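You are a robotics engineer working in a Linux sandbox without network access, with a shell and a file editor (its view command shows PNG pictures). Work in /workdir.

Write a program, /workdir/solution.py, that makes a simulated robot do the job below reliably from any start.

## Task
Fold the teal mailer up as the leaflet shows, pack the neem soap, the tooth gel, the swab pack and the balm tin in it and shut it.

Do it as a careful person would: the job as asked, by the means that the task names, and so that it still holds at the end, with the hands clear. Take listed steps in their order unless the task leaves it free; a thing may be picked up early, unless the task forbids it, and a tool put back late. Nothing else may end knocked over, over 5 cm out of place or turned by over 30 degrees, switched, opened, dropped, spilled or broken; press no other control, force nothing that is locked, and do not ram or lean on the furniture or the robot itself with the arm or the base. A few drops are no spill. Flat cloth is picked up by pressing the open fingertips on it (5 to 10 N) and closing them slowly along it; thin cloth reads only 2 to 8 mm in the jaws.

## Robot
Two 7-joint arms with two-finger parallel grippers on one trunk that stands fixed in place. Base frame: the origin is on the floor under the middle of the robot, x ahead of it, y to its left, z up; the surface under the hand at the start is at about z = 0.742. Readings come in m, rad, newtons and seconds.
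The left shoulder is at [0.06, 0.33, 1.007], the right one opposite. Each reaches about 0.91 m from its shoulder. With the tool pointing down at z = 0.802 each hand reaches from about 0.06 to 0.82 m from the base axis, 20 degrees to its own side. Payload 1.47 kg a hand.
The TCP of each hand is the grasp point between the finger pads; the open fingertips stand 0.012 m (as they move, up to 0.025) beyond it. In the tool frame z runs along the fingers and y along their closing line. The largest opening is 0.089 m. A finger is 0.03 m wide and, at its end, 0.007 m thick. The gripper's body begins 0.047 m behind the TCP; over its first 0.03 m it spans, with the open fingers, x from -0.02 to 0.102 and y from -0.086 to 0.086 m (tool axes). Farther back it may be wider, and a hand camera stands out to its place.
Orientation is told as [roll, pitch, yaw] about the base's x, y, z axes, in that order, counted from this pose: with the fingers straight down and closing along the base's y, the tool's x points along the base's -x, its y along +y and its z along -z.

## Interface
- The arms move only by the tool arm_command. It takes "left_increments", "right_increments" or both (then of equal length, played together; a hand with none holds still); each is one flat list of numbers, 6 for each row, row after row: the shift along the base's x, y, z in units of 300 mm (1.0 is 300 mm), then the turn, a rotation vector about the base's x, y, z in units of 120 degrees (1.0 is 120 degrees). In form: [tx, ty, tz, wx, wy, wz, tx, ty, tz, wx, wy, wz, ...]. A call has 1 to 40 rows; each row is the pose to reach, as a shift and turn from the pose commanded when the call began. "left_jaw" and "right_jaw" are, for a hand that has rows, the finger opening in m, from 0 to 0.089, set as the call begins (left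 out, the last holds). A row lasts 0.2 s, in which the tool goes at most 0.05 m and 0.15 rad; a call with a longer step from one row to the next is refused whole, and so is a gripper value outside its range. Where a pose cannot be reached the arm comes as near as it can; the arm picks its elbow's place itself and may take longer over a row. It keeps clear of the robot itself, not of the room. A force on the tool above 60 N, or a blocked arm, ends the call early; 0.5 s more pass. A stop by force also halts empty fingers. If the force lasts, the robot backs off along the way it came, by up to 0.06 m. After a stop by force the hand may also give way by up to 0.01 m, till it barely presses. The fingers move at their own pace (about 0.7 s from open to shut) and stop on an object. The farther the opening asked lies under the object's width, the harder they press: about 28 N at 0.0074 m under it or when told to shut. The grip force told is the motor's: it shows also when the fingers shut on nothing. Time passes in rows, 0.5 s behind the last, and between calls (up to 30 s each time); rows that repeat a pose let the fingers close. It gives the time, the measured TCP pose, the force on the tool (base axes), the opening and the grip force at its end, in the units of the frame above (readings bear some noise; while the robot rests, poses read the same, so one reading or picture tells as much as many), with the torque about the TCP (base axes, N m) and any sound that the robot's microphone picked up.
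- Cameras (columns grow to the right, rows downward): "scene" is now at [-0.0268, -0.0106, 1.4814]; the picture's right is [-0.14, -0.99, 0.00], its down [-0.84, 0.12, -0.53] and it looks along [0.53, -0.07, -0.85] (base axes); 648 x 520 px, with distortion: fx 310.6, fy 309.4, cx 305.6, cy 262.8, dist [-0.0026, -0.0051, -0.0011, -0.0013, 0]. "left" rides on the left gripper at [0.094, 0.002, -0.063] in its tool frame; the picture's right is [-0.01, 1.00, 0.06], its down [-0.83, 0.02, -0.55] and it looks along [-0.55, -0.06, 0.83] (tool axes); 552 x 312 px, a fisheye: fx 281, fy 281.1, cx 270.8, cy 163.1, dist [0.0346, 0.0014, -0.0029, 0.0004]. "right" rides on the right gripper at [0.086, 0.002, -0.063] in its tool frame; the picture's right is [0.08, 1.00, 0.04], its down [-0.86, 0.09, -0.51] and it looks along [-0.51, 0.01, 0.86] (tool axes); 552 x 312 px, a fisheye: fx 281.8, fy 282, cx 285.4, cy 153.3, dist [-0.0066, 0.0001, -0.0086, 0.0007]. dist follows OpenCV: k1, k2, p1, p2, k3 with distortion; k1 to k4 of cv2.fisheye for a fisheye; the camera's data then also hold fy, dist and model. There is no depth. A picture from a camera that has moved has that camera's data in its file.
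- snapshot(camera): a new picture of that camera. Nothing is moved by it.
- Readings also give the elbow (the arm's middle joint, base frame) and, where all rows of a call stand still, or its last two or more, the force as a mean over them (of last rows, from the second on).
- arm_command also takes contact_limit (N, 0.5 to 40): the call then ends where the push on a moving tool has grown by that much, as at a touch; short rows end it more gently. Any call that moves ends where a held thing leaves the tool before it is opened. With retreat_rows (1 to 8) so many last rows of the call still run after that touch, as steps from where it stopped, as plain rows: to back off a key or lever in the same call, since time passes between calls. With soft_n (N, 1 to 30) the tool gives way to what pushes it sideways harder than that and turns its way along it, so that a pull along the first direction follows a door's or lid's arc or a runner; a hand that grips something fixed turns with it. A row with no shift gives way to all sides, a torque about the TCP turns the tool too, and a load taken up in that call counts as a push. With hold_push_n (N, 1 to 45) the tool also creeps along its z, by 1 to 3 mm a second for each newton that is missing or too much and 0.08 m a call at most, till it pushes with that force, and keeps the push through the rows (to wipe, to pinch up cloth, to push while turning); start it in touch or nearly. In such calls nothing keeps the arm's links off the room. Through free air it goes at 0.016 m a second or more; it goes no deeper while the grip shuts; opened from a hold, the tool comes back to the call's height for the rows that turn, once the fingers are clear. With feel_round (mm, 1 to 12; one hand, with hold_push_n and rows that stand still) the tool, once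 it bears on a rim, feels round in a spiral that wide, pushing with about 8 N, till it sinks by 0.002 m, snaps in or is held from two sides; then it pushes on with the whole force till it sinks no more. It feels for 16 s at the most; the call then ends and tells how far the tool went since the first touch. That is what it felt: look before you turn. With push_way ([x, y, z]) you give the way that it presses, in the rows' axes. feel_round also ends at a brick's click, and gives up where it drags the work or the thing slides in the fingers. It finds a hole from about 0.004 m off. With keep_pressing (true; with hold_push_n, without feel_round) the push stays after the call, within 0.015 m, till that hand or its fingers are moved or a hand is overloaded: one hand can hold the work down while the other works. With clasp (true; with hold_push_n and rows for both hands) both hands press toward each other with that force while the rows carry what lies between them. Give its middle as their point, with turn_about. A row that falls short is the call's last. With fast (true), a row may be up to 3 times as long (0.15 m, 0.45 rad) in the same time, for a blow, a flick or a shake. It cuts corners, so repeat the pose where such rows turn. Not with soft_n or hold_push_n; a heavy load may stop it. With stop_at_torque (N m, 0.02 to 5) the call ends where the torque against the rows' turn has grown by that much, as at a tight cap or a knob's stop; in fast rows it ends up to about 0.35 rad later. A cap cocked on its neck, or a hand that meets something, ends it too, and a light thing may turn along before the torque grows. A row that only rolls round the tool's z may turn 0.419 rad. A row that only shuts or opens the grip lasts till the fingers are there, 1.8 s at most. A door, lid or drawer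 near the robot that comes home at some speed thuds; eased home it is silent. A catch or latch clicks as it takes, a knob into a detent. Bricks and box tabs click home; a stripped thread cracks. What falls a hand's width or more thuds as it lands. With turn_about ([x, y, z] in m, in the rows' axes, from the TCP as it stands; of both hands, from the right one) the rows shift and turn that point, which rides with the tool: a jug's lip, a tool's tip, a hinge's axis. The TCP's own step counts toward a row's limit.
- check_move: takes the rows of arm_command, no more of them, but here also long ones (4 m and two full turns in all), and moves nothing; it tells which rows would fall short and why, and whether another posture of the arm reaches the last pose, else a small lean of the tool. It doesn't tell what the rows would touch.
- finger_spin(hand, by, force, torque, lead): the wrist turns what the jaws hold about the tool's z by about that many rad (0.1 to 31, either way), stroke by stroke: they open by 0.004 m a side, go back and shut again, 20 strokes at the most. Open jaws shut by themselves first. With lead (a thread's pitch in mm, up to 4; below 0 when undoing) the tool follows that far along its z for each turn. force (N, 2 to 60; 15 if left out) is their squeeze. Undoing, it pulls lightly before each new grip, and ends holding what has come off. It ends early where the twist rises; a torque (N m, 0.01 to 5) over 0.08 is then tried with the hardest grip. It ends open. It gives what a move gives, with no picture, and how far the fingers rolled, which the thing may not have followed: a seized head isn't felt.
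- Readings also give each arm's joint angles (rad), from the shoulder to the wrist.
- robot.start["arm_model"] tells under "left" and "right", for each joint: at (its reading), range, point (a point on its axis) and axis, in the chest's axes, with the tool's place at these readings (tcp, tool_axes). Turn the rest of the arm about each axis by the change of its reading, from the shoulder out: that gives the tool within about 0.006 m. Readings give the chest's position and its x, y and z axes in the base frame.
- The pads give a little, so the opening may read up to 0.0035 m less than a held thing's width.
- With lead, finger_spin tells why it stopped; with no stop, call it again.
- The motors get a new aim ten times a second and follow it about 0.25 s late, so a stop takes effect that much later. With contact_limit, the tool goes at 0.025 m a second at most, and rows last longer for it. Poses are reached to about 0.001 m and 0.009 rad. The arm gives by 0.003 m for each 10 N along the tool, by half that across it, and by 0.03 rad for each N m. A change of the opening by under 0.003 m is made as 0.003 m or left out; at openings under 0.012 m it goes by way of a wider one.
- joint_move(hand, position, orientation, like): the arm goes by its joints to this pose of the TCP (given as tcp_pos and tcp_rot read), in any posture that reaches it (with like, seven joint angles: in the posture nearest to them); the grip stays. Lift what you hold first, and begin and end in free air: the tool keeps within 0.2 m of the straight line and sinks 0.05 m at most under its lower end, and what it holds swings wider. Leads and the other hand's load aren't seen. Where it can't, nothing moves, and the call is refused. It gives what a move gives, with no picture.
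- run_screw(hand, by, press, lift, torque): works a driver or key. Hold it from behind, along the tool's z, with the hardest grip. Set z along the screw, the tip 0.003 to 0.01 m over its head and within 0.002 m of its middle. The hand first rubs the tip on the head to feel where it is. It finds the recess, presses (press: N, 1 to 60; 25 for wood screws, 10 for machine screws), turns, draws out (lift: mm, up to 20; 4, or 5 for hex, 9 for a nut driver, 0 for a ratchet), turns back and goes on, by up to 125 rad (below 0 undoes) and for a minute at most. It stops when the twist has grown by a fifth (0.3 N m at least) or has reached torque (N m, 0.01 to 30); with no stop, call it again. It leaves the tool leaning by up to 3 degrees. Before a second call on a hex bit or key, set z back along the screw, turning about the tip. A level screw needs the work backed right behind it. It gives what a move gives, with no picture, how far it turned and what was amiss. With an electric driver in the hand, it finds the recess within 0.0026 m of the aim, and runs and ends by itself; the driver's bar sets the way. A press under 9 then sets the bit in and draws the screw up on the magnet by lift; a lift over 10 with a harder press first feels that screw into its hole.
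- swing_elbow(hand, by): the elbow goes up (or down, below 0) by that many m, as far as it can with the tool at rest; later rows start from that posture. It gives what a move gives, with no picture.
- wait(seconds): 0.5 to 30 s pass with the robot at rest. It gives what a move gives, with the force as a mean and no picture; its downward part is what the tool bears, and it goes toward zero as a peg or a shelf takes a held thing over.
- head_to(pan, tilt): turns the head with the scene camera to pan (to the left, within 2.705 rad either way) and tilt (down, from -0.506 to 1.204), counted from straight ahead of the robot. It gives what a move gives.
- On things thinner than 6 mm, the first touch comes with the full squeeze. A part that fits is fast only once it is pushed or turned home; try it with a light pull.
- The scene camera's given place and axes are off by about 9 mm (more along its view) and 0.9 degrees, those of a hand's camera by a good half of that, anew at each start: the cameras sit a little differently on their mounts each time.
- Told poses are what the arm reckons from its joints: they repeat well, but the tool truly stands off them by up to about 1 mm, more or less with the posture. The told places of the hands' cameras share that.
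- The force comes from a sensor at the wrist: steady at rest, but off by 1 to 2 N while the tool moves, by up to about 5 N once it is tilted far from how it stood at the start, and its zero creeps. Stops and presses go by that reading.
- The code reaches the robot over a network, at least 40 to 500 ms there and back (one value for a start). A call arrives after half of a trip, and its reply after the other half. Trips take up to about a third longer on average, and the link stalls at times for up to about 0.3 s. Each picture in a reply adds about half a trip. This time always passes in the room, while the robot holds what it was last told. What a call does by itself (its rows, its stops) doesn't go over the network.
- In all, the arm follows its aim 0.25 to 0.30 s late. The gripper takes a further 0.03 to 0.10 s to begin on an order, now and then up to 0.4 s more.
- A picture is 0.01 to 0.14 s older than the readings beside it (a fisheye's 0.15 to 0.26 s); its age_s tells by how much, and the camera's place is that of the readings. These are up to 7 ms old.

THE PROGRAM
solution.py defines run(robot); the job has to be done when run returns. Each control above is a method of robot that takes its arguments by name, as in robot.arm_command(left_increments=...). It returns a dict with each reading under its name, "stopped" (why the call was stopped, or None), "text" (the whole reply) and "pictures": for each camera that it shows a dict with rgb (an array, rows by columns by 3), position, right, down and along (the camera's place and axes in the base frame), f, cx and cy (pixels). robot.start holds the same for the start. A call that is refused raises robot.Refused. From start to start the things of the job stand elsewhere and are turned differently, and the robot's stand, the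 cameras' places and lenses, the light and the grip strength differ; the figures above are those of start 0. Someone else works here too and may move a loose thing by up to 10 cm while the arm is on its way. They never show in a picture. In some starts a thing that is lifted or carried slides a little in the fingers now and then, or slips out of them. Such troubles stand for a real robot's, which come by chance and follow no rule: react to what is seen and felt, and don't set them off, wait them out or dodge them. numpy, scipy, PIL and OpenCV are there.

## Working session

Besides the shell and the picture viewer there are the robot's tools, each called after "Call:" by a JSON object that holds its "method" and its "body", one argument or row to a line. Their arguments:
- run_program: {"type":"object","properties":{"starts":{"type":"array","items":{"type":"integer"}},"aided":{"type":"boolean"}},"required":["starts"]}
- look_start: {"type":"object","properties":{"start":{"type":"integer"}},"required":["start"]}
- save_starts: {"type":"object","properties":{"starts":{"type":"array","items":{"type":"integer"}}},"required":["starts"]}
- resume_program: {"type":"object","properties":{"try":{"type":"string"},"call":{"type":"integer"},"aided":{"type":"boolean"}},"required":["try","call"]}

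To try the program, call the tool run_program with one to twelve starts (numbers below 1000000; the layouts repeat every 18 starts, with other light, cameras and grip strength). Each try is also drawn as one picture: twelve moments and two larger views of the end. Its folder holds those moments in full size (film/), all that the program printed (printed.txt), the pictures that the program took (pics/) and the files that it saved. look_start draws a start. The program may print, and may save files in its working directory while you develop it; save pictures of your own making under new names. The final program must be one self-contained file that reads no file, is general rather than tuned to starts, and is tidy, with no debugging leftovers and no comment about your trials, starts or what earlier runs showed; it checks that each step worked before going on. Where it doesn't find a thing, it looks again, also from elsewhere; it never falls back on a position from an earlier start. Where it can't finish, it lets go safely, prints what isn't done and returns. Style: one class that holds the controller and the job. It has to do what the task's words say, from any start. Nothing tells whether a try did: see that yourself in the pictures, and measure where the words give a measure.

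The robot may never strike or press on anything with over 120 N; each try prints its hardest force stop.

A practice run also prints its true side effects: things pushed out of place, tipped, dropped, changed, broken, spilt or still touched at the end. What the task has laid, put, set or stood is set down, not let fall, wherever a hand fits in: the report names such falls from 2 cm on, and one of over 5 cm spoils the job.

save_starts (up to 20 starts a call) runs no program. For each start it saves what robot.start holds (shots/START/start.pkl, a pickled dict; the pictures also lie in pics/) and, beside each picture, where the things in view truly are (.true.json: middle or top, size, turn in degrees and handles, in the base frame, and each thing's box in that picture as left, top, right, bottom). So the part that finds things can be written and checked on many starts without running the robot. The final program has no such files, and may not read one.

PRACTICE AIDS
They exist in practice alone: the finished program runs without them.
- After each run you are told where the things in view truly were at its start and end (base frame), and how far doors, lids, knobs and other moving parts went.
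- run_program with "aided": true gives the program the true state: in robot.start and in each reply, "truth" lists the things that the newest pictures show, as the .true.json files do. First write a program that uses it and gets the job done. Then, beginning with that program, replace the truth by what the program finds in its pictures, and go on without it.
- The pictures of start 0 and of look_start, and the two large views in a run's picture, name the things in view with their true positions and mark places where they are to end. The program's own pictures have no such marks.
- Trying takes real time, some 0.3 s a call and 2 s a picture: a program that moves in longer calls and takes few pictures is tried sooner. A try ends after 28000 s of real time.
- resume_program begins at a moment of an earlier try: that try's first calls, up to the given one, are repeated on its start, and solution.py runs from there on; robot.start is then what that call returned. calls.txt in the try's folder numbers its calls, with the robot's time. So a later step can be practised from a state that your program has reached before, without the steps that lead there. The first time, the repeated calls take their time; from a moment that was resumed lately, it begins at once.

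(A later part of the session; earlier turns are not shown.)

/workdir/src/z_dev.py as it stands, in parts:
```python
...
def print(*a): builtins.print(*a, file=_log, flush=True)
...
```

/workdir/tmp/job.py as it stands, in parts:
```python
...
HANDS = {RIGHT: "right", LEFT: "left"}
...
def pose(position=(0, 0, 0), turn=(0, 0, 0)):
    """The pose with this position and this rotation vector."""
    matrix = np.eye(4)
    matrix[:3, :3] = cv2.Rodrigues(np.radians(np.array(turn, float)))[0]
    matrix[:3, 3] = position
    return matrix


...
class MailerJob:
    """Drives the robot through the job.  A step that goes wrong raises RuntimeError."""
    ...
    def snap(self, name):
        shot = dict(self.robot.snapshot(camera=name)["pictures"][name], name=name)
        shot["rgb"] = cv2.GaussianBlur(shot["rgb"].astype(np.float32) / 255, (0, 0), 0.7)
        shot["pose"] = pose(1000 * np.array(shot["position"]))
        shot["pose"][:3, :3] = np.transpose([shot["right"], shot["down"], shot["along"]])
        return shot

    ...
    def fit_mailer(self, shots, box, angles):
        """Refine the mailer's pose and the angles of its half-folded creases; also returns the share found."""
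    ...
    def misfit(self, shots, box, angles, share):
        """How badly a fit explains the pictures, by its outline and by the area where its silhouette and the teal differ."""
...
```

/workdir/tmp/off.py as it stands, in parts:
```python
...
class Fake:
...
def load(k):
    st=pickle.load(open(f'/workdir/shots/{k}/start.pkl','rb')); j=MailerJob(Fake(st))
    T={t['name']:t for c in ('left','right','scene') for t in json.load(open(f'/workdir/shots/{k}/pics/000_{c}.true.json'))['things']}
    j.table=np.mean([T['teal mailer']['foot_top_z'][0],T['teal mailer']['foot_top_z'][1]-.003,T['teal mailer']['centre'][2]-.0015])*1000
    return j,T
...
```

```bash
cd /workdir && ./lx 061_start4 157 204; echo; ./lx 061_start9 510 527
```

```text
157 fold_back joint L[-235,-1,129]F[1,-2,0]w88 
158 fold_back L[-174,-0,28]F[0,-2,0]w70 
159 fold_back L[-173,-1,10]F[1,-4,21]w72g7 
  locate 160 [432.9   0] 0.1 95 err [-0.1  0] 0.1 [33] 
161 fold_back joint R[192,215,97]w88 
162 fold_back R[162,214,63]w0g20 
163 fold_back L[-176,1,10]F[-2,-2,20]w72g8 R[-13,-14,89]w0g20 M[-3,5,1]y1t0 BW=131 LID=6 TUCK=-1
164 fold_back R[-14,33,34]F[0,1,3]w0g20 BW=134 LID=1
165 fold_back R[-14,30,29]F[3,4,16]w0g20 BW=139 Lbe=-3
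166 fold_back R[-14,29,29]F[3,4,17]w0g20 Lbe=-6
167 fold_back R[-14,29,28]F[4,2,18]w0g20 BW=142 Lbe=-9
168 fold_back R[-14,28,27]F[4,1,20]w0g20 Lbe=-12
169 fold_back R[-14,28,27]F[5,0,22]w0g20 BW=144 Lbe=-15
170 fold_back R[-14,27,26]F[5,0,22]w0g20 Lbe=-17
171 fold_back R[-14,27,26]F[5,-1,24]w0g20 BW=146 Lbe=-20
172 fold_back R[-14,27,25]F[6,-1,26]w0g20 Lbe=-22
173 fold_back R[-14,26,24]F[7,-2,28]w0g20 BW=148 Lbe=-25
174 fold_back R[-14,26,24]F[7,-3,30]w0g20 Lbe=-27
175 fold_back R[-14,26,23]F[8,-4,31]w0g20 BW=150 Lbe=-30
176 fold_back R[-15,26,23]F[8,-5,34]w0g20 Lbe=-32
177 fold_back R[-15,26,22]F[8,-6,34]w0g21 Lbe=-35 Rbe=-35
178 fold_back R[-15,26,22]F[9,-6,36]w0g20 BW=152 Lbe=-39 Rbe=-39
179 fold_back R[-15,26,21]F[9,-7,38]w0g20 Lbe=-44 Rbe=-44
180 fold_back R[-15,24,16]F[8,-6,34]w0g20 BW=162 FW=68 LID=-4 Lbe=-72 Rbe=-72
181 fold_back R[62,107,164]w0g20 LID=2 Lbe=-36 Rbe=-36
182 fold_back R[230,-0,120]w0g20 
183 fold_back L[-184,-0,61]w70 M[-2,3,1]y1t0  stopped in row 3 (left hand): the held thing left the tool; 
184 fold_back L[-233,-0,124]w70 R[230,-0,120]w0g20 
185 inspect joint L[-234,-0,121]F[0,-3,-1]w70 
186 inspect L[-241,-0,123]F[0,-3,0]w88 R[241,-0,124]w88 
  locate 189 [435.2   2] 0.3 40/40/45/48/48/56/54 err [-0.8  0] -0.7 [98, 98, -15, -15] 
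## fold_back call 189 t=401
190 take_front joint L[-237,0,129]F[0,-2,0]w88 
  locate 191 [444.4   2] 0.5 55/55 err [8.4 0] -0.5 [101] M[0,-8,1]y1t0 
192 take_front L[-30,-55,70]F[0,-2,0]w40 BW=97
193 take_front L[-30,-53,26]F[0,-2,1]w40 M[7,8,32]y-3t35 BW=87 FW=52 Lfe=-2
194 take_front L[-29,-53,26]F[0,-2,1]w0g23 M[13,17,38]y-8t43 FW=61
LETGO the front wall is not in the jaws ['fold_ears:1001', 'take_front:921']
195 release R[242,-13,124]w88 
196 let_go R[327,-14,195]w88 
197 release L[-29,-53,26]w14 M[15,7,37]y-10t42 FW=59
198 let_go L[-81,-55,139]w14 M[-1,-9,1]y-11t0 BW=85 FW=67 LID=0 Lfe=-5
199 let_go joint R[400,-107,246]w88 
200 let_go joint L[-399,-101,235]w14 Rfe=-5
the front wall is not in the jaws; trying again
201 take_front joint L[-229,0,119]F[0,-2,0]w14 
  locate 203 [444.4   2] 0.5 41/40 err [ 9.4 -0] 11.5 [101] 
LETGO the mailer does not look as it should ['fold_ears:1001', 'take_front:916', 'locate:1470', 'locate:639']
204 release L[-229,0,119]F[0,-2,1]w28 

511 take_front joint R[236,-0,129]w89 
  locate 512 [470.9   0] -0.9 87/87 err [-0.1 -0] 0.1 [90] 
513 take_front R[30,-52,70]w40 M[-10,0,1]y1t0 Rwg=110
514 take_front R[30,-52,37]w40 M[-12,2,1]y1t0 Rwg=105
515 take_front R[29,-52,36]w3g25 M[-11,0,1]y-0t0 Rwg=91
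  locate 516 [470.6  13] -1.3 69/69 err [-0.4  1] -0.3 [90] 
LETGO the mailer has moved ['fold_wing:1231', 'take_front:922', 'confirm_place:647']
517 release R[43,-52,35]w17 
518 let_go R[95,-51,149]w17 
519 release L[-227,-6,124]w89 
520 let_go L[-312,-7,195]w89 
521 let_go joint R[417,-121,235]w17 
522 let_go joint L[-382,-139,247]w89 
the mailer has moved; trying again
523 take_front joint R[229,-0,119]w17 
  locate 524 [470.8  12] -0.9 89/91 err [-0.2  0] 0.1 [90] 
525 take_front R[29,-53,70]w40 M[-11,1,1]y1t0 Rwg=109
526 take_front R[30,-52,36]w40 M[-13,3,1]y2t0 Rwg=91
527 take_front R[30,-52,36]w3g26 M[-11,0,1]y-0t0 
  locate 528 [470.7  24] -1.4 68/68 err [-0.3  1] -0.4 [90] 
LETGO the mailer has moved ['fold_wing:1231', 'take_front:922', 'confirm_place:647']
```

```bash
cd /workdir && python3 - <<'E'
import glob,re
for d in sorted(glob.glob('runs/05[1-9]*')+glob.glob('runs/061*')):
    try: L=open(d+'/log.txt').read().splitlines()
    except: continue
    bw=fw=None; out=[]; n=0
    for i,l in enumerate(L):
        m=re.search(r'BW=(-?\d+)',l); bw=int(m[1]) if m else bw
        m=re.search(r'FW=(-?\d+)',l); fw=int(m[1]) if m else fw
        if re.match(r'\d+ fold_back',l):
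            m=re.search(r'R\[([-\d.]+),([-\d.]+),([-\d.]+)\]F\[(-?\d+),(-?\d+),(-?\d+)\]',l)
            if m and float(m[3])<40 and bw and bw>120: out.append(f'{float(m[3]):.0f}/{m[6]}N/{bw}')
        if l.startswith(('## fold_back','LETGO the back')) and out:
            print(d[5:],len(out),*out[-4:],'rest',bw,'FW',fw, L[i-1][-22:]); out=[]
E
```

```text
059_start1 13 22/22N/150 21/23N/152 20/24N/155 17/21N/160 rest 160 FW 78 .2 [94, 94, -15, -15] 
059_start3 11 24/21N/150 23/21N/154 21/20N/157 18/17N/161 rest 161 FW 74 5, -15] M[0,-1,2]y0t0 
059_start5 9 23/15N/148 22/16N/150 20/16N/154 19/14N/157 rest 157 FW 85 .5 [95, 95, -32, -31] 
059_start8 9 24/16N/149 22/17N/151 20/16N/155 19/14N/158 rest 158 FW 85 5, -34] M[1,0,1]y-0t0 
061_start1 13 22/22N/149 21/24N/149 20/25N/152 16/21N/160 rest 160 FW 78 .2 [97, 97, -18, -16] 
061_start2 15 22/27N/149 22/27N/149 21/28N/152 16/25N/160 rest 160 FW 73 .5 [96, 96, -32, -32] 
061_start3 12 22/22N/148 22/22N/150 21/24N/150 16/20N/160 rest 160 FW 77 .2 [96, 96, -34, -34] 
061_start4 17 23/34N/150 22/36N/152 21/38N/152 16/34N/162 rest 162 FW 68 15, -15] M[0,1,1]y1t0 
061_start6 13 22/24N/148 22/26N/150 21/28N/150 16/24N/160 rest 160 FW 73 .4 [97, 97, -15, -35] 
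061_start7 10 23/16N/148 22/17N/150 20/15N/154 19/14N/157 rest 157 FW 85 .2 [95, 95, -33, -33] 
061_start8 10 22/16N/148 22/17N/148 21/19N/151 18/15N/157 rest 157 FW 85 .5 [95, 95, -32, -32] 
061_start9 15 22/28N/147 22/29N/149 21/32N/149 19/30N/154 rest 154 FW 83 21, -21] M[0,0,1]y0t0 
```

```bash
cd /workdir && python3 - <<'E'
import glob,re
for d in sorted(glob.glob('runs/059*')+glob.glob('runs/061*')):
    L=open(d+'/log.txt').read().splitlines()
    st={}; out=[]
    for i,l in enumerate(L):
        for k,v in re.findall(r'\b([A-Za-z]+)=(-?\d+)',l): st[k]=int(v)
        if l.startswith(('## fold_front','## lift','## fold_back','## fold_ears','## fold_side')) or re.match(r'\d+ right_back:\d+ joint',l) or re.match(r'\d+ roll_side:\d+ joint',l):
            tag=l.split()[1].split(':')[0][-6:]
            out.append(f"{tag} {st.get('FW')},{st.get('BW')}" + (f" e{st.get('Lfe')},{st.get('Lbe')},{st.get('Rfe')},{st.get('Rbe')}" if 'ears -1' in l else ''))
    print(d[5:],' | '.join(out))
E
```

```text
059_start1 _front 84,None | ft_lid 84,31 | d_back 78,160 | d_ears 84,88 | d_ears 84,86 e92,-42,90,92
059_start3 _front 84,None | ft_lid 84,32 | d_back 74,161 | d_ears 85,88 | d_ears 85,87 e88,93,90,92 | t_back 88,87 | l_side 88,90 | d_side 88,90 | l_side 90,90 | d_side 90,90
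059_start5 _front 86,None | ft_lid 85,32 | d_back 85,157 | d_ears 86,87 | d_ears 86,87 e91,92,90,91 | t_back 88,87 | l_side 88,91 | d_side 88,91 | l_side 90,91 | d_side 90,91
059_start8 _front 85,None | ft_lid 85,32 | d_back 85,158 | d_ears 85,87 | d_ears 85,87 e89,93,89,93 | t_back 88,87 | l_side 88,90 | d_side 88,90 | l_side 90,90 | d_side 90,90
061_start1 _front 84,None | ft_lid 84,31 | d_back 78,160 | d_ears 84,86 | d_ears 84,86 e88,92,88,91 | t_back 88,86 | l_side 88,91 | d_side 88,91 | l_side 90,91 | d_side 90,91
061_start2 _front 84,None | ft_lid 84,32 | d_back 73,160 | d_ears 84,87 | d_ears 84,87 e88,92,88,91 | t_back 88,87 | l_side 88,91 | d_side 88,91 | l_side 90,91 | d_side 90,91
061_start3 _front 85,None | ft_lid 85,32 | d_back 77,160 | d_ears 85,87 | d_ears 86,87 e88,93,88,92 | t_back 88,87 | l_side 88,91 | d_side 88,91 | l_side 90,91 | d_side 90,91
061_start4 _front 84,None | ft_lid 84,33 | d_back 68,162 | d_ears 67,85
061_start6 _front 85,None | ft_lid 85,32 | d_back 73,160 | d_ears 85,87 | d_ears 85,87 e88,93,89,92 | t_back 88,87 | l_side 88,91 | d_side 88,91 | l_side 90,91 | d_side 90,91
061_start7 _front 85,None | ft_lid 85,32 | d_back 85,157 | d_ears 85,88 | d_ears 85,88 e89,92,90,91 | t_back 88,88 | l_side 88,91 | d_side 88,91 | l_side 90,91 | d_side 90,91
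061_start8 _front 85,None | ft_lid 85,32 | d_back 85,157 | d_ears 85,87 | d_ears 85,87 e89,92,88,94 | t_back 88,87 | l_side 88,90 | d_side 88,90 | l_side 90,90 | d_side 90,90
061_start9 _front 84,None | ft_lid 83,31 | d_back 83,154 | d_ears 84,85 | d_ears 84,85 e88,92,89,90 | t_back 88,85 | l_side 88,92 | d_side 88,92 | l_side 90,92 | d_side 90,92
```

```bash
cd /workdir && cat tmp/off.py; ls tmp; cat tmp/t1.py | head -60
```

```text
import glob,pickle,json,os,time,sys
import numpy as np, cv2
np.set_printoptions(precision=2,suppress=True,linewidth=200)
src=''.join(open(f).read() for f in sorted(glob.glob('/workdir/src/[a-y]_*.py')))
open('/workdir/tmp/job.py','w').write(src)
sys.path.insert(0,'/workdir/tmp')
from job import *
class Fake:
    def __init__(s,st): s.start=st; s.pics=st.get('pictures')
    def snapshot(s,camera): return {'pictures':s.pics}
def load(k):
    st=pickle.load(open(f'/workdir/shots/{k}/start.pkl','rb')); j=MailerJob(Fake(st))
    T={t['name']:t for c in ('left','right','scene') for t in json.load(open(f'/workdir/shots/{k}/pics/000_{c}.true.json'))['things']}
    j.table=np.mean([T['teal mailer']['foot_top_z'][0],T['teal mailer']['foot_top_z'][1]-.003,T['teal mailer']['centre'][2]-.0015])*1000
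    return j,T
STARTS=sorted(map(int,os.listdir('/workdir/shots')))
def draw(j,shot,sc=2,extra=()):
    im=cv2.resize((np.clip(shot['rgb'],0,1)**0.8*255).astype(np.uint8),None,fx=sc,fy=sc,interpolation=cv2.INTER_CUBIC)
    _,o,n=j.trace_mailer(shot,lambda x:(j.panel_poses(j.box,j.angles),j.mounts),None)
    for p in o(None): cv2.circle(im,tuple(np.round((p+.5)*sc-.5).astype(int).tolist()),1,(255,0,0),-1)
    for P in extra:
        for p in P: cv2.circle(im,tuple(np.round((p+.5)*sc-.5).astype(int).tolist()),1,(255,0,255),-1)
    return im[::-1,::-1,::-1] if shot['name']!='scene' else im[...,::-1]
def mont(ims,cols,out='/workdir/tmp/a.png'):
    H=max(i.shape[0] for i in ims);W=max(i.shape[1] for i in ims)
    ims=[cv2.copyMakeBorder(np.ascontiguousarray(i),0,H-i.shape[0],0,W-i.shape[1],0) for i in ims]
    while len(ims)%cols: ims.append(ims[0]*0)
    cv2.imwrite(out,np.vstack([np.hstack(ims[i:i+cols]) for i in range(0,len(ims),cols)]))
def snapshot(path):
    d=pickle.load(open(glob.glob('/workdir/runs/'+path)[0],'rb')); j=MailerJob.__new__(MailerJob); j.__dict__.update(d['state'])
    j.robot=Fake({'pictures':{d['name']:d['pic']}}); return j,j.snap(d['name']),d['truth']
def crop(j,shot,im,sc,r=90):
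    c=(j.project(shot,j.camera(shot),apply(j.box,(0,0,70)))*sc).astype(int)
    return im[max(c[1]-r*sc*3//4,0):c[1]+r*sc*3//4,max(c[0]-r*sc,0):c[0]+r*sc]
a.png
am.py
b.png
col.py
e1.py
ed.py
gr.py
gset.py
job.py
k1.py
log.txt
m.png
m0.png
m1.png
off.py
p1.py
t1.py
t2.py
t3.py
top.png
top.py
top2.png
top2.py
v1.py
v2.py
v3.py
from off import *
sh2=[]
for n in (492,493,494):
    k,s,T=snapshot(f'059_start5/s{n}*'); sh2.append(s)
w=('wing',-1)
for a in (89,45,2):
    bx,an,share=k.fit_mailer(sh2,k.box,{**k.angles,w:a}); print(a,share,[k.mismatch([s],bx,an) for s in sh2],{n:round(v) for n,v in an.items() if v%90})
    if a==89: keep=bx,an
k.box,k.angles=keep
ims=[crop(k,sh2[0],draw(k,sh2[0],3),3,70)]+[draw(k,s,1) for s in sh2[1:]]
for s in sh2: s['rgb']=s['rgb']*(1-.0)+np.float32([.5,0,0])*(1-k.coloured(s['rgb'],TEAL))[...,None]
ims+=[crop(k,sh2[0],draw(k,sh2[0],3),3,70)]+[draw(k,s,1) for s in sh2[1:]]
mont(ims,3)
```

```bash
cd /workdir && ./lx 061_start9 255 300 200 | grep -v -E "inspect|let_go|release|take_front"; ./lx 061_start7 318 330 220; nproc; free -g | head -2
```

```text
255 leave_front R[29,-52,23]w30 
256 leave_front R[230,-0,119]w30 
  locate 262 [471.9   0] -0.4 70/58/57/57/70/58/57/56/89 err [-0.1  0] 0.6 [92, 90, 90, 90] 
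## fold_side -1 call 262 t=552
  locate 264 [470.8  -0. ] -0.5 75 err [-1.2 -0. ] 0.5 [90] 
  locate 268 [469.7  -0] 0.0 63 err [-2.3 -0] 0.0 [90] 
270 raise_side joint R[236,-0,129]w88 
271 raise_side L[-37,-51,46]w3g25 M[-2,1,17]y-1t9 
272 raise_side R[202,-2,14]w0g22 
273 raise_side L[-31,-50,35]F[-2,-1,8]w3g25 Riw=5 Row=12 Rwt=6
274 raise_side R[85,-3,85]F[2,0,0]w0g22 Riw=13 Row=90 Rwt=26
275 raise_side R[213,-3,48]w0g23 Riw=1 Row=46 Rwt=10
276 roll_side joint R[230,0,119]w0g23 
277 roll_side R[222,-7,62]w36 
278 roll_side R[122,-8,92]w36 Riw=3 Row=87 Rwt=13
279 roll_side R[90,-7,52]F[-1,-1,2]w36 Riw=11 Rwt=87
280 roll_side R[90,-8,20]F[-1,-1,2]w36g1 Riw=52 Row=88 Rwt=98
281 roll_side R[85,-8,24]w36 Riw=42
282 roll_side R[86,-8,10]w44 Riw=50
283 roll_side R[84,-8,9]w34 Riw=52
284 roll_side R[87,-8,9]F[-2,-1,0]w26g3 Riw=61
285 roll_side L[-30,-49,35]F[-1,0,7]w3g25 R[92,-8,9]w18 Riw=98 Rwt=81 heard: click, click stopped in row 3 (right hand): the held thing left the tool;
286 roll_side L[-30,-49,35]F[-1,0,6]w3g25 R[92,-8,9]w18 
287 roll_side R[95,-7,9]F[-2,-1,0]w10g27 
288 roll_side R[94,-6,9]F[0,-2,9]w9g28 M[0,4,1]y0t0 
289 fold_side R[94,-8,12]w24 
290 fold_side R[94,-8,63]w24 
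291 fold_side R[94,-8,60]w0g21 
292 fold_side R[92,-6,52]F[3,-7,23]w0g22 Riw=89 Row=91 Rwt=92
293 fold_side R[230,-0,119]w0g21 
294 leave_front L[-31,-50,33]w30 
295 leave_front L[-230,-0,119]w30 
  locate 301 [473.6   0] -0.2 60/54/51/50/60/54/51/50/85 err [-0.4 -0] -0.2 [90, 90, 90, 90] 
LETGO the right wall did not lock ['fold_side:1092']
318 spread R[-42,24,84]w54 
319 contents R[9,-20,190]w0g15 
320 contents R[10,-10,190]w0g15 
  good 321 swab pack err [-0.5 -2.5 -0] 0.4 t0 size err [-0.3 -0.6  0. ] share 1.00
  content swab pack [81.9 50]
322 contents R[229,0,120]w0g15 
## pack swab pack call 322 t=626
323 find_goods joint R[397,-142,236]w0g15 
  locate 325 [487.9  -3] -1.0 87/89 err [-0.1  0] 0.0 [90] 
326 look_at joint L[-400,-154,247]w89 
LETGO a move was refused: it found no way there; nothing moved ['pack:1188', 'stow:1123', 'pick:707', 'look_at:687', 'swing:249', 'call:1397', 'call:165']
a move was refused: it found no way there; nothing moved; trying again
  locate 328 [487.9  -3] -0.9 89 err [-0.1  0] 0.1 [90] 
329 look_at joint L[-400,-154,247]w89 
LETGO a move was refused: it found no way there; nothing moved ['pack:1188', 'stow:1123', 'pick:707', 'look_at:687', 'swing:249', 'call:1397', 'call:165']
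a move was refused: it found no way there; nothing moved; trying again
  locate 331 [487.9  -3] -1.0 89 err [-0.1  0] 0.0 [90] 
2
               total        used        free      shared  buff/cache   available
Mem:               3           0           3           0           0           3
```

```bash
cd /workdir && for r in 061_start2 061_start3 061_start6 061_start8 059_start5; do echo == $r; awk '/tuck_lid/{f=1} f' runs/$r/log.txt | grep -E "press_lid|locate.*, [0-9]+\] |LID=" | sed -E 's/:[0-9]+ arm_c//; s, [0-9]+(/[0-9]+){2\,},,; s/ M\[[^ ]*//; s/\[[0-9. -]+\] -?[0-9.]+ err/err/' | tail -9 | cut -c1-120; done
```

```text
== 061_start2
699 tuck_lid R[-0.4,-18.7,58.0]F[1,-1,2]w50g1 balm[53,-10,12]y12t0 LID=72 TUCK=113
702 tuck_lid R[-0.2,-26.8,58.9]F[2,0,3]w58g0 LID=85 TUCK=94
703 tuck_lid R[230.2,0.1,122.9]F[1,0,0]w58g0 LID=71 TUCK=101
  locate 710 [438.4  -5. ] 0.2  [90, 73] 
715 press_lid R[-0.0,-26.4,116.0]F[1,0,0]w40g0 
716 press_lid R[-0.6,-25.3,49.0]F[2,0,2]w40g0 LID=92 TUCK=88 stopped in row 26 (right hand): the force on the tool chang
717 press_lid R[-0.6,-25.3,49.1]F[2,0,1]w40g0 
718 press_lid R[230.7,-0.6,119.7]F[1,0,0]w40g0 
  locate 724 [439.4  -4.8] 0.2  [90, 87] 
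== 061_start3
553 tuck_lid R[0.1,-23.3,57.4]F[0,2,3]w59g1 FW=88 LID=70 TUCK=109
554 tuck_lid R[-0.6,-26.8,59.4]F[-1,0,3]w58g1 LID=85 TUCK=94
555 tuck_lid R[229.5,0.1,123.2]F[-1,0,0]w57g0 LID=66 TUCK=102
  locate 562 err [-0.3  0.2] -0.5 [90, 68] 
567 press_lid R[-0.1,-26.9,115.5]F[-1,0,0]w40g0 
568 press_lid R[0.1,-26.2,49.2]F[0,0,2]w40g0 LID=92 TUCK=88 stopped in row 25 (right hand): the force on the tool change
569 press_lid R[-0.2,-26.3,49.3]F[0,0,1]w40g0 
570 press_lid R[230.2,0.2,119.6]F[0,0,0]w40g0 
  locate 576 [463.6  -1.9] 0.5  [90, 87] 
== 061_start6
693 tuck_lid R[0.0,-19.0,58.7]F[0,-1,3]w50g1 LID=72 TUCK=113
696 tuck_lid R[-1.5,-24.1,64.8]F[2,0,12]w62g12 LID=74 TUCK=100
697 tuck_lid R[-0.7,-27.2,125.1]F[-1,0,0]w59g0 LID=71 stopped in row 3 (right hand): the held thing left the tool;
  locate 705 [433.3  -3.4] 3.1  [90, 73] 
710 press_lid R[-0.5,-26.1,116.3]F[-1,0,0]w40g0 
711 press_lid R[-0.5,-25.6,49.2]F[-1,-1,3]w30g0 LID=91 TUCK=88 stopped in row 26 (right hand): the force on the tool cha
712 press_lid R[-0.4,-25.5,49.2]F[0,-1,1]w39g0 
713 press_lid R[230.8,-0.6,119.2]F[-1,0,0]w40g0 NEARr0.0|-0.1|0.2|2.4|0.0|0.8|-3.0 
  locate 719 [434.7  -3.8] 3.1  [90, 87] 
== 061_start8
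528 tuck_lid R[-0.1,-17.7,57.9]F[-1,0,2]w51g2 LID=69 TUCK=116
531 tuck_lid R[-0.7,-25.2,65.2]F[4,-2,13]w61g11 LID=75 TUCK=100
  locate 540 err [0.6 1.1] -0.4 [90, 76] 
545 press_lid R[-0.5,-25.9,115.9]F[0,0,0]w40g0 
546 press_lid R[-0.7,-25.7,49.3]F[0,0,2]w40g0 LID=92 TUCK=88 stopped in row 25 (right hand): the force on the tool chang
547 press_lid R[-0.9,-25.7,49.3]F[1,0,1]w40g0 
548 press_lid R[230.6,-1.0,120.0]F[-1,0,0]w40g0 
  locate 554 [464.1  -3. ] -0.3  [90, 86] 
== 059_start5
581 tuck_lid R[-0.3,-18.6,59.9]F[1,-2,0]w51g1 LID=68 TUCK=115
582 tuck_lid R[0.7,-30.8,65.3]F[1,3,2]w51g2 LID=72 TUCK=102
583 tuck_lid R[-0.5,-50.1,54.9]F[1,3,4]w51g3 LID=86 TUCK=94
584 tuck_lid R[-0.7,-50.6,48.7]F[2,1,6]w51g2 LID=91 TUCK=88
  locate 592 [461.8   0. ] -0.4  [90, 88] 
```

```bash
cd /workdir/tmp && cat > t4.py <<'E'
from off import *
import re
NM={'front wall':'front','back wall':'back','lid':'lid','tuck flap':'flap'}
def truth_angles(T):
    o={}
    for t in T or []:
        if 'now' in t:
            n=t['name'][12:]
            if n in NM: o[NM[n]]=t['now']
            else:
                s,n=n.split(' ',1); s=1 if s=='right' else -1
                o[{'outer wall':'outer','wall top':'top','inner wall':'inner','lid wing':'wing'}.get(n,n),s]=t['now']
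    return o
def group(run,n):
    "all shots of the locate that ended at call n"
    fs=[]
    for k in (n,n-1,n-2):
        g=glob.glob(f'/workdir/runs/{run}/s{k:03d}_*')
        fs=g+fs
        if 'scene' in g[0]: break
    pics={};T={};TT=[]
    for f in fs:
        d=pickle.load(open(f,'rb')); pics[d['name']]=d['pic']; T.update(truth_angles(d['truth'])); TT+=d['truth'] or []
    j=MailerJob.__new__(MailerJob); j.__dict__.update(d['state']); j.robot=Fake({'pictures':pics})
    m=[t for t in TT if t['name']=='teal mailer']
    tb=pose((*(np.array(m[0]['centre'][:2])*1000),j.table),m[0]['yaw']*Z) if m else None
    return j,[s for s in HANDS if HANDS[s] in pics],T,tb
def marks(run):
    return {m[1]:int(m[2]) for m in re.finditer(r'## (.*) call (\d+)',open(f'/workdir/runs/{run}/log.txt').read())}
if __name__=='__main__':
  for run in sorted(os.path.basename(d) for d in glob.glob('/workdir/runs/061*')):
    n0=marks(run)['fold_back']
    for n in (n0,n0+2):
        j,hands,T,tb=group(run,n); shots=[j.snap(c) for c in j.robot.pics]
        keys=['front','back',('front ear',1),('back ear',1)]
        o=f'{run} {n} true {[round(T.get(k,-999)) for k in keys]}'
        for fw in (85,70):
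            a={**j.angles,'front':fw,'back':92,**{('back ear',s):-33 for s in HANDS},**{('front ear',s):-6 for s in HANDS}}
            t=time.time(); b,a,sh=j.fit_mailer(shots,j.box,a); t=time.time()-t
            o+=f' | {[round(a[k]) for k in keys]} {sh:.2f} {j.misfit(shots,b,a,sh):.2f} {(b-tb)[0,3]:.1f}'
        print(o,f'{t:.1f}s')
E
python3 t4.py
```

```text
061_start1 150 true [-999, -999, -9, -36] | [78, 97, -8, -37] 0.66 -0.12 1.0 | [78, 97, -8, -37] 0.67 -0.13 1.1 0.3s
061_start1 152 true [-999, -999, -9, -36] | [74, 97, -9, -36] 0.93 0.04 0.8 | [74, 97, -9, -36] 0.93 0.03 0.9 0.1s
061_start2 207 true [-999, -999, -8, -999] | [73, 96, -9, -32] 0.72 -0.21 0.0 | [73, 96, -9, -32] 0.72 -0.22 0.0 0.3s
061_start2 209 true [-999, -999, -8, -999] | [70, 96, -7, -33] 0.91 0.01 -0.0 | [70, 96, -7, -33] 0.91 0.01 0.0 0.1s
061_start3 165 true [-999, -999, -999, -999] | [77, 96, -12, -34] 0.75 -0.20 -0.1 | [77, 96, -12, -34] 0.75 -0.20 -0.1 0.3s
061_start3 167 true [-999, -999, -12, -999] | [73, 97, -10, -35] 0.87 0.00 -0.2 | [73, 97, -10, -35] 0.86 0.01 -0.1 0.1s
061_start4 189 true [-999, -999, -999, -999] | [69, 98, -8, -35] 0.65 -0.08 -0.8 | [68, 98, -7, -35] 0.65 -0.08 -0.8 0.3s
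061_start4 191 true [-999, -999, -7, -999] | [81, 97, -9, -38] 0.76 0.21 -3.5 | [71, 97, -3, -38] 0.75 0.22 -3.3 0.1s
061_start6 180 true [-999, -999, -999, -999] | [72, 97, -10, -36] 0.68 0.05 0.8 | [72, 97, -10, -35] 0.68 0.05 0.8 0.3s
061_start6 182 true [-999, -999, -10, -999] | [82, 97, -10, -37] 0.77 0.29 0.7 | [65, 97, 0, -37] 0.73 0.32 0.7 0.1s
061_start7 163 true [-999, -999, -11, -999] | [84, 95, -11, -33] 0.74 -0.24 -0.4 | [84, 95, -11, -33] 0.74 -0.24 -0.4 0.3s
061_start7 165 true [-999, -999, -11, -999] | [80, 96, -10, -34] 0.95 -0.06 -0.3 | [80, 96, -10, -34] 0.95 -0.06 -0.3 0.1s
061_start8 179 true [-999, -999, -12, -999] | [84, 95, -12, -32] 0.69 -0.13 1.2 | [84, 95, -12, -32] 0.70 -0.13 1.2 0.3s
061_start8 181 true [-999, -999, -12, -32] | [80, 96, -11, -33] 0.90 0.11 1.1 | [80, 96, -11, -33] 0.90 0.11 1.3 0.1s
061_start9 174 true [-999, -999, -7, -20] | [83, 93, -7, -21] 0.74 -0.26 -0.3 | [83, 93, -7, -21] 0.74 -0.26 -0.3 0.3s
061_start9 176 true [-999, -999, -7, -20] | [79, 93, -7, -22] 0.96 -0.07 -0.5 | [78, 93, -7, -22] 0.95 -0.06 -0.5 0.1s
```

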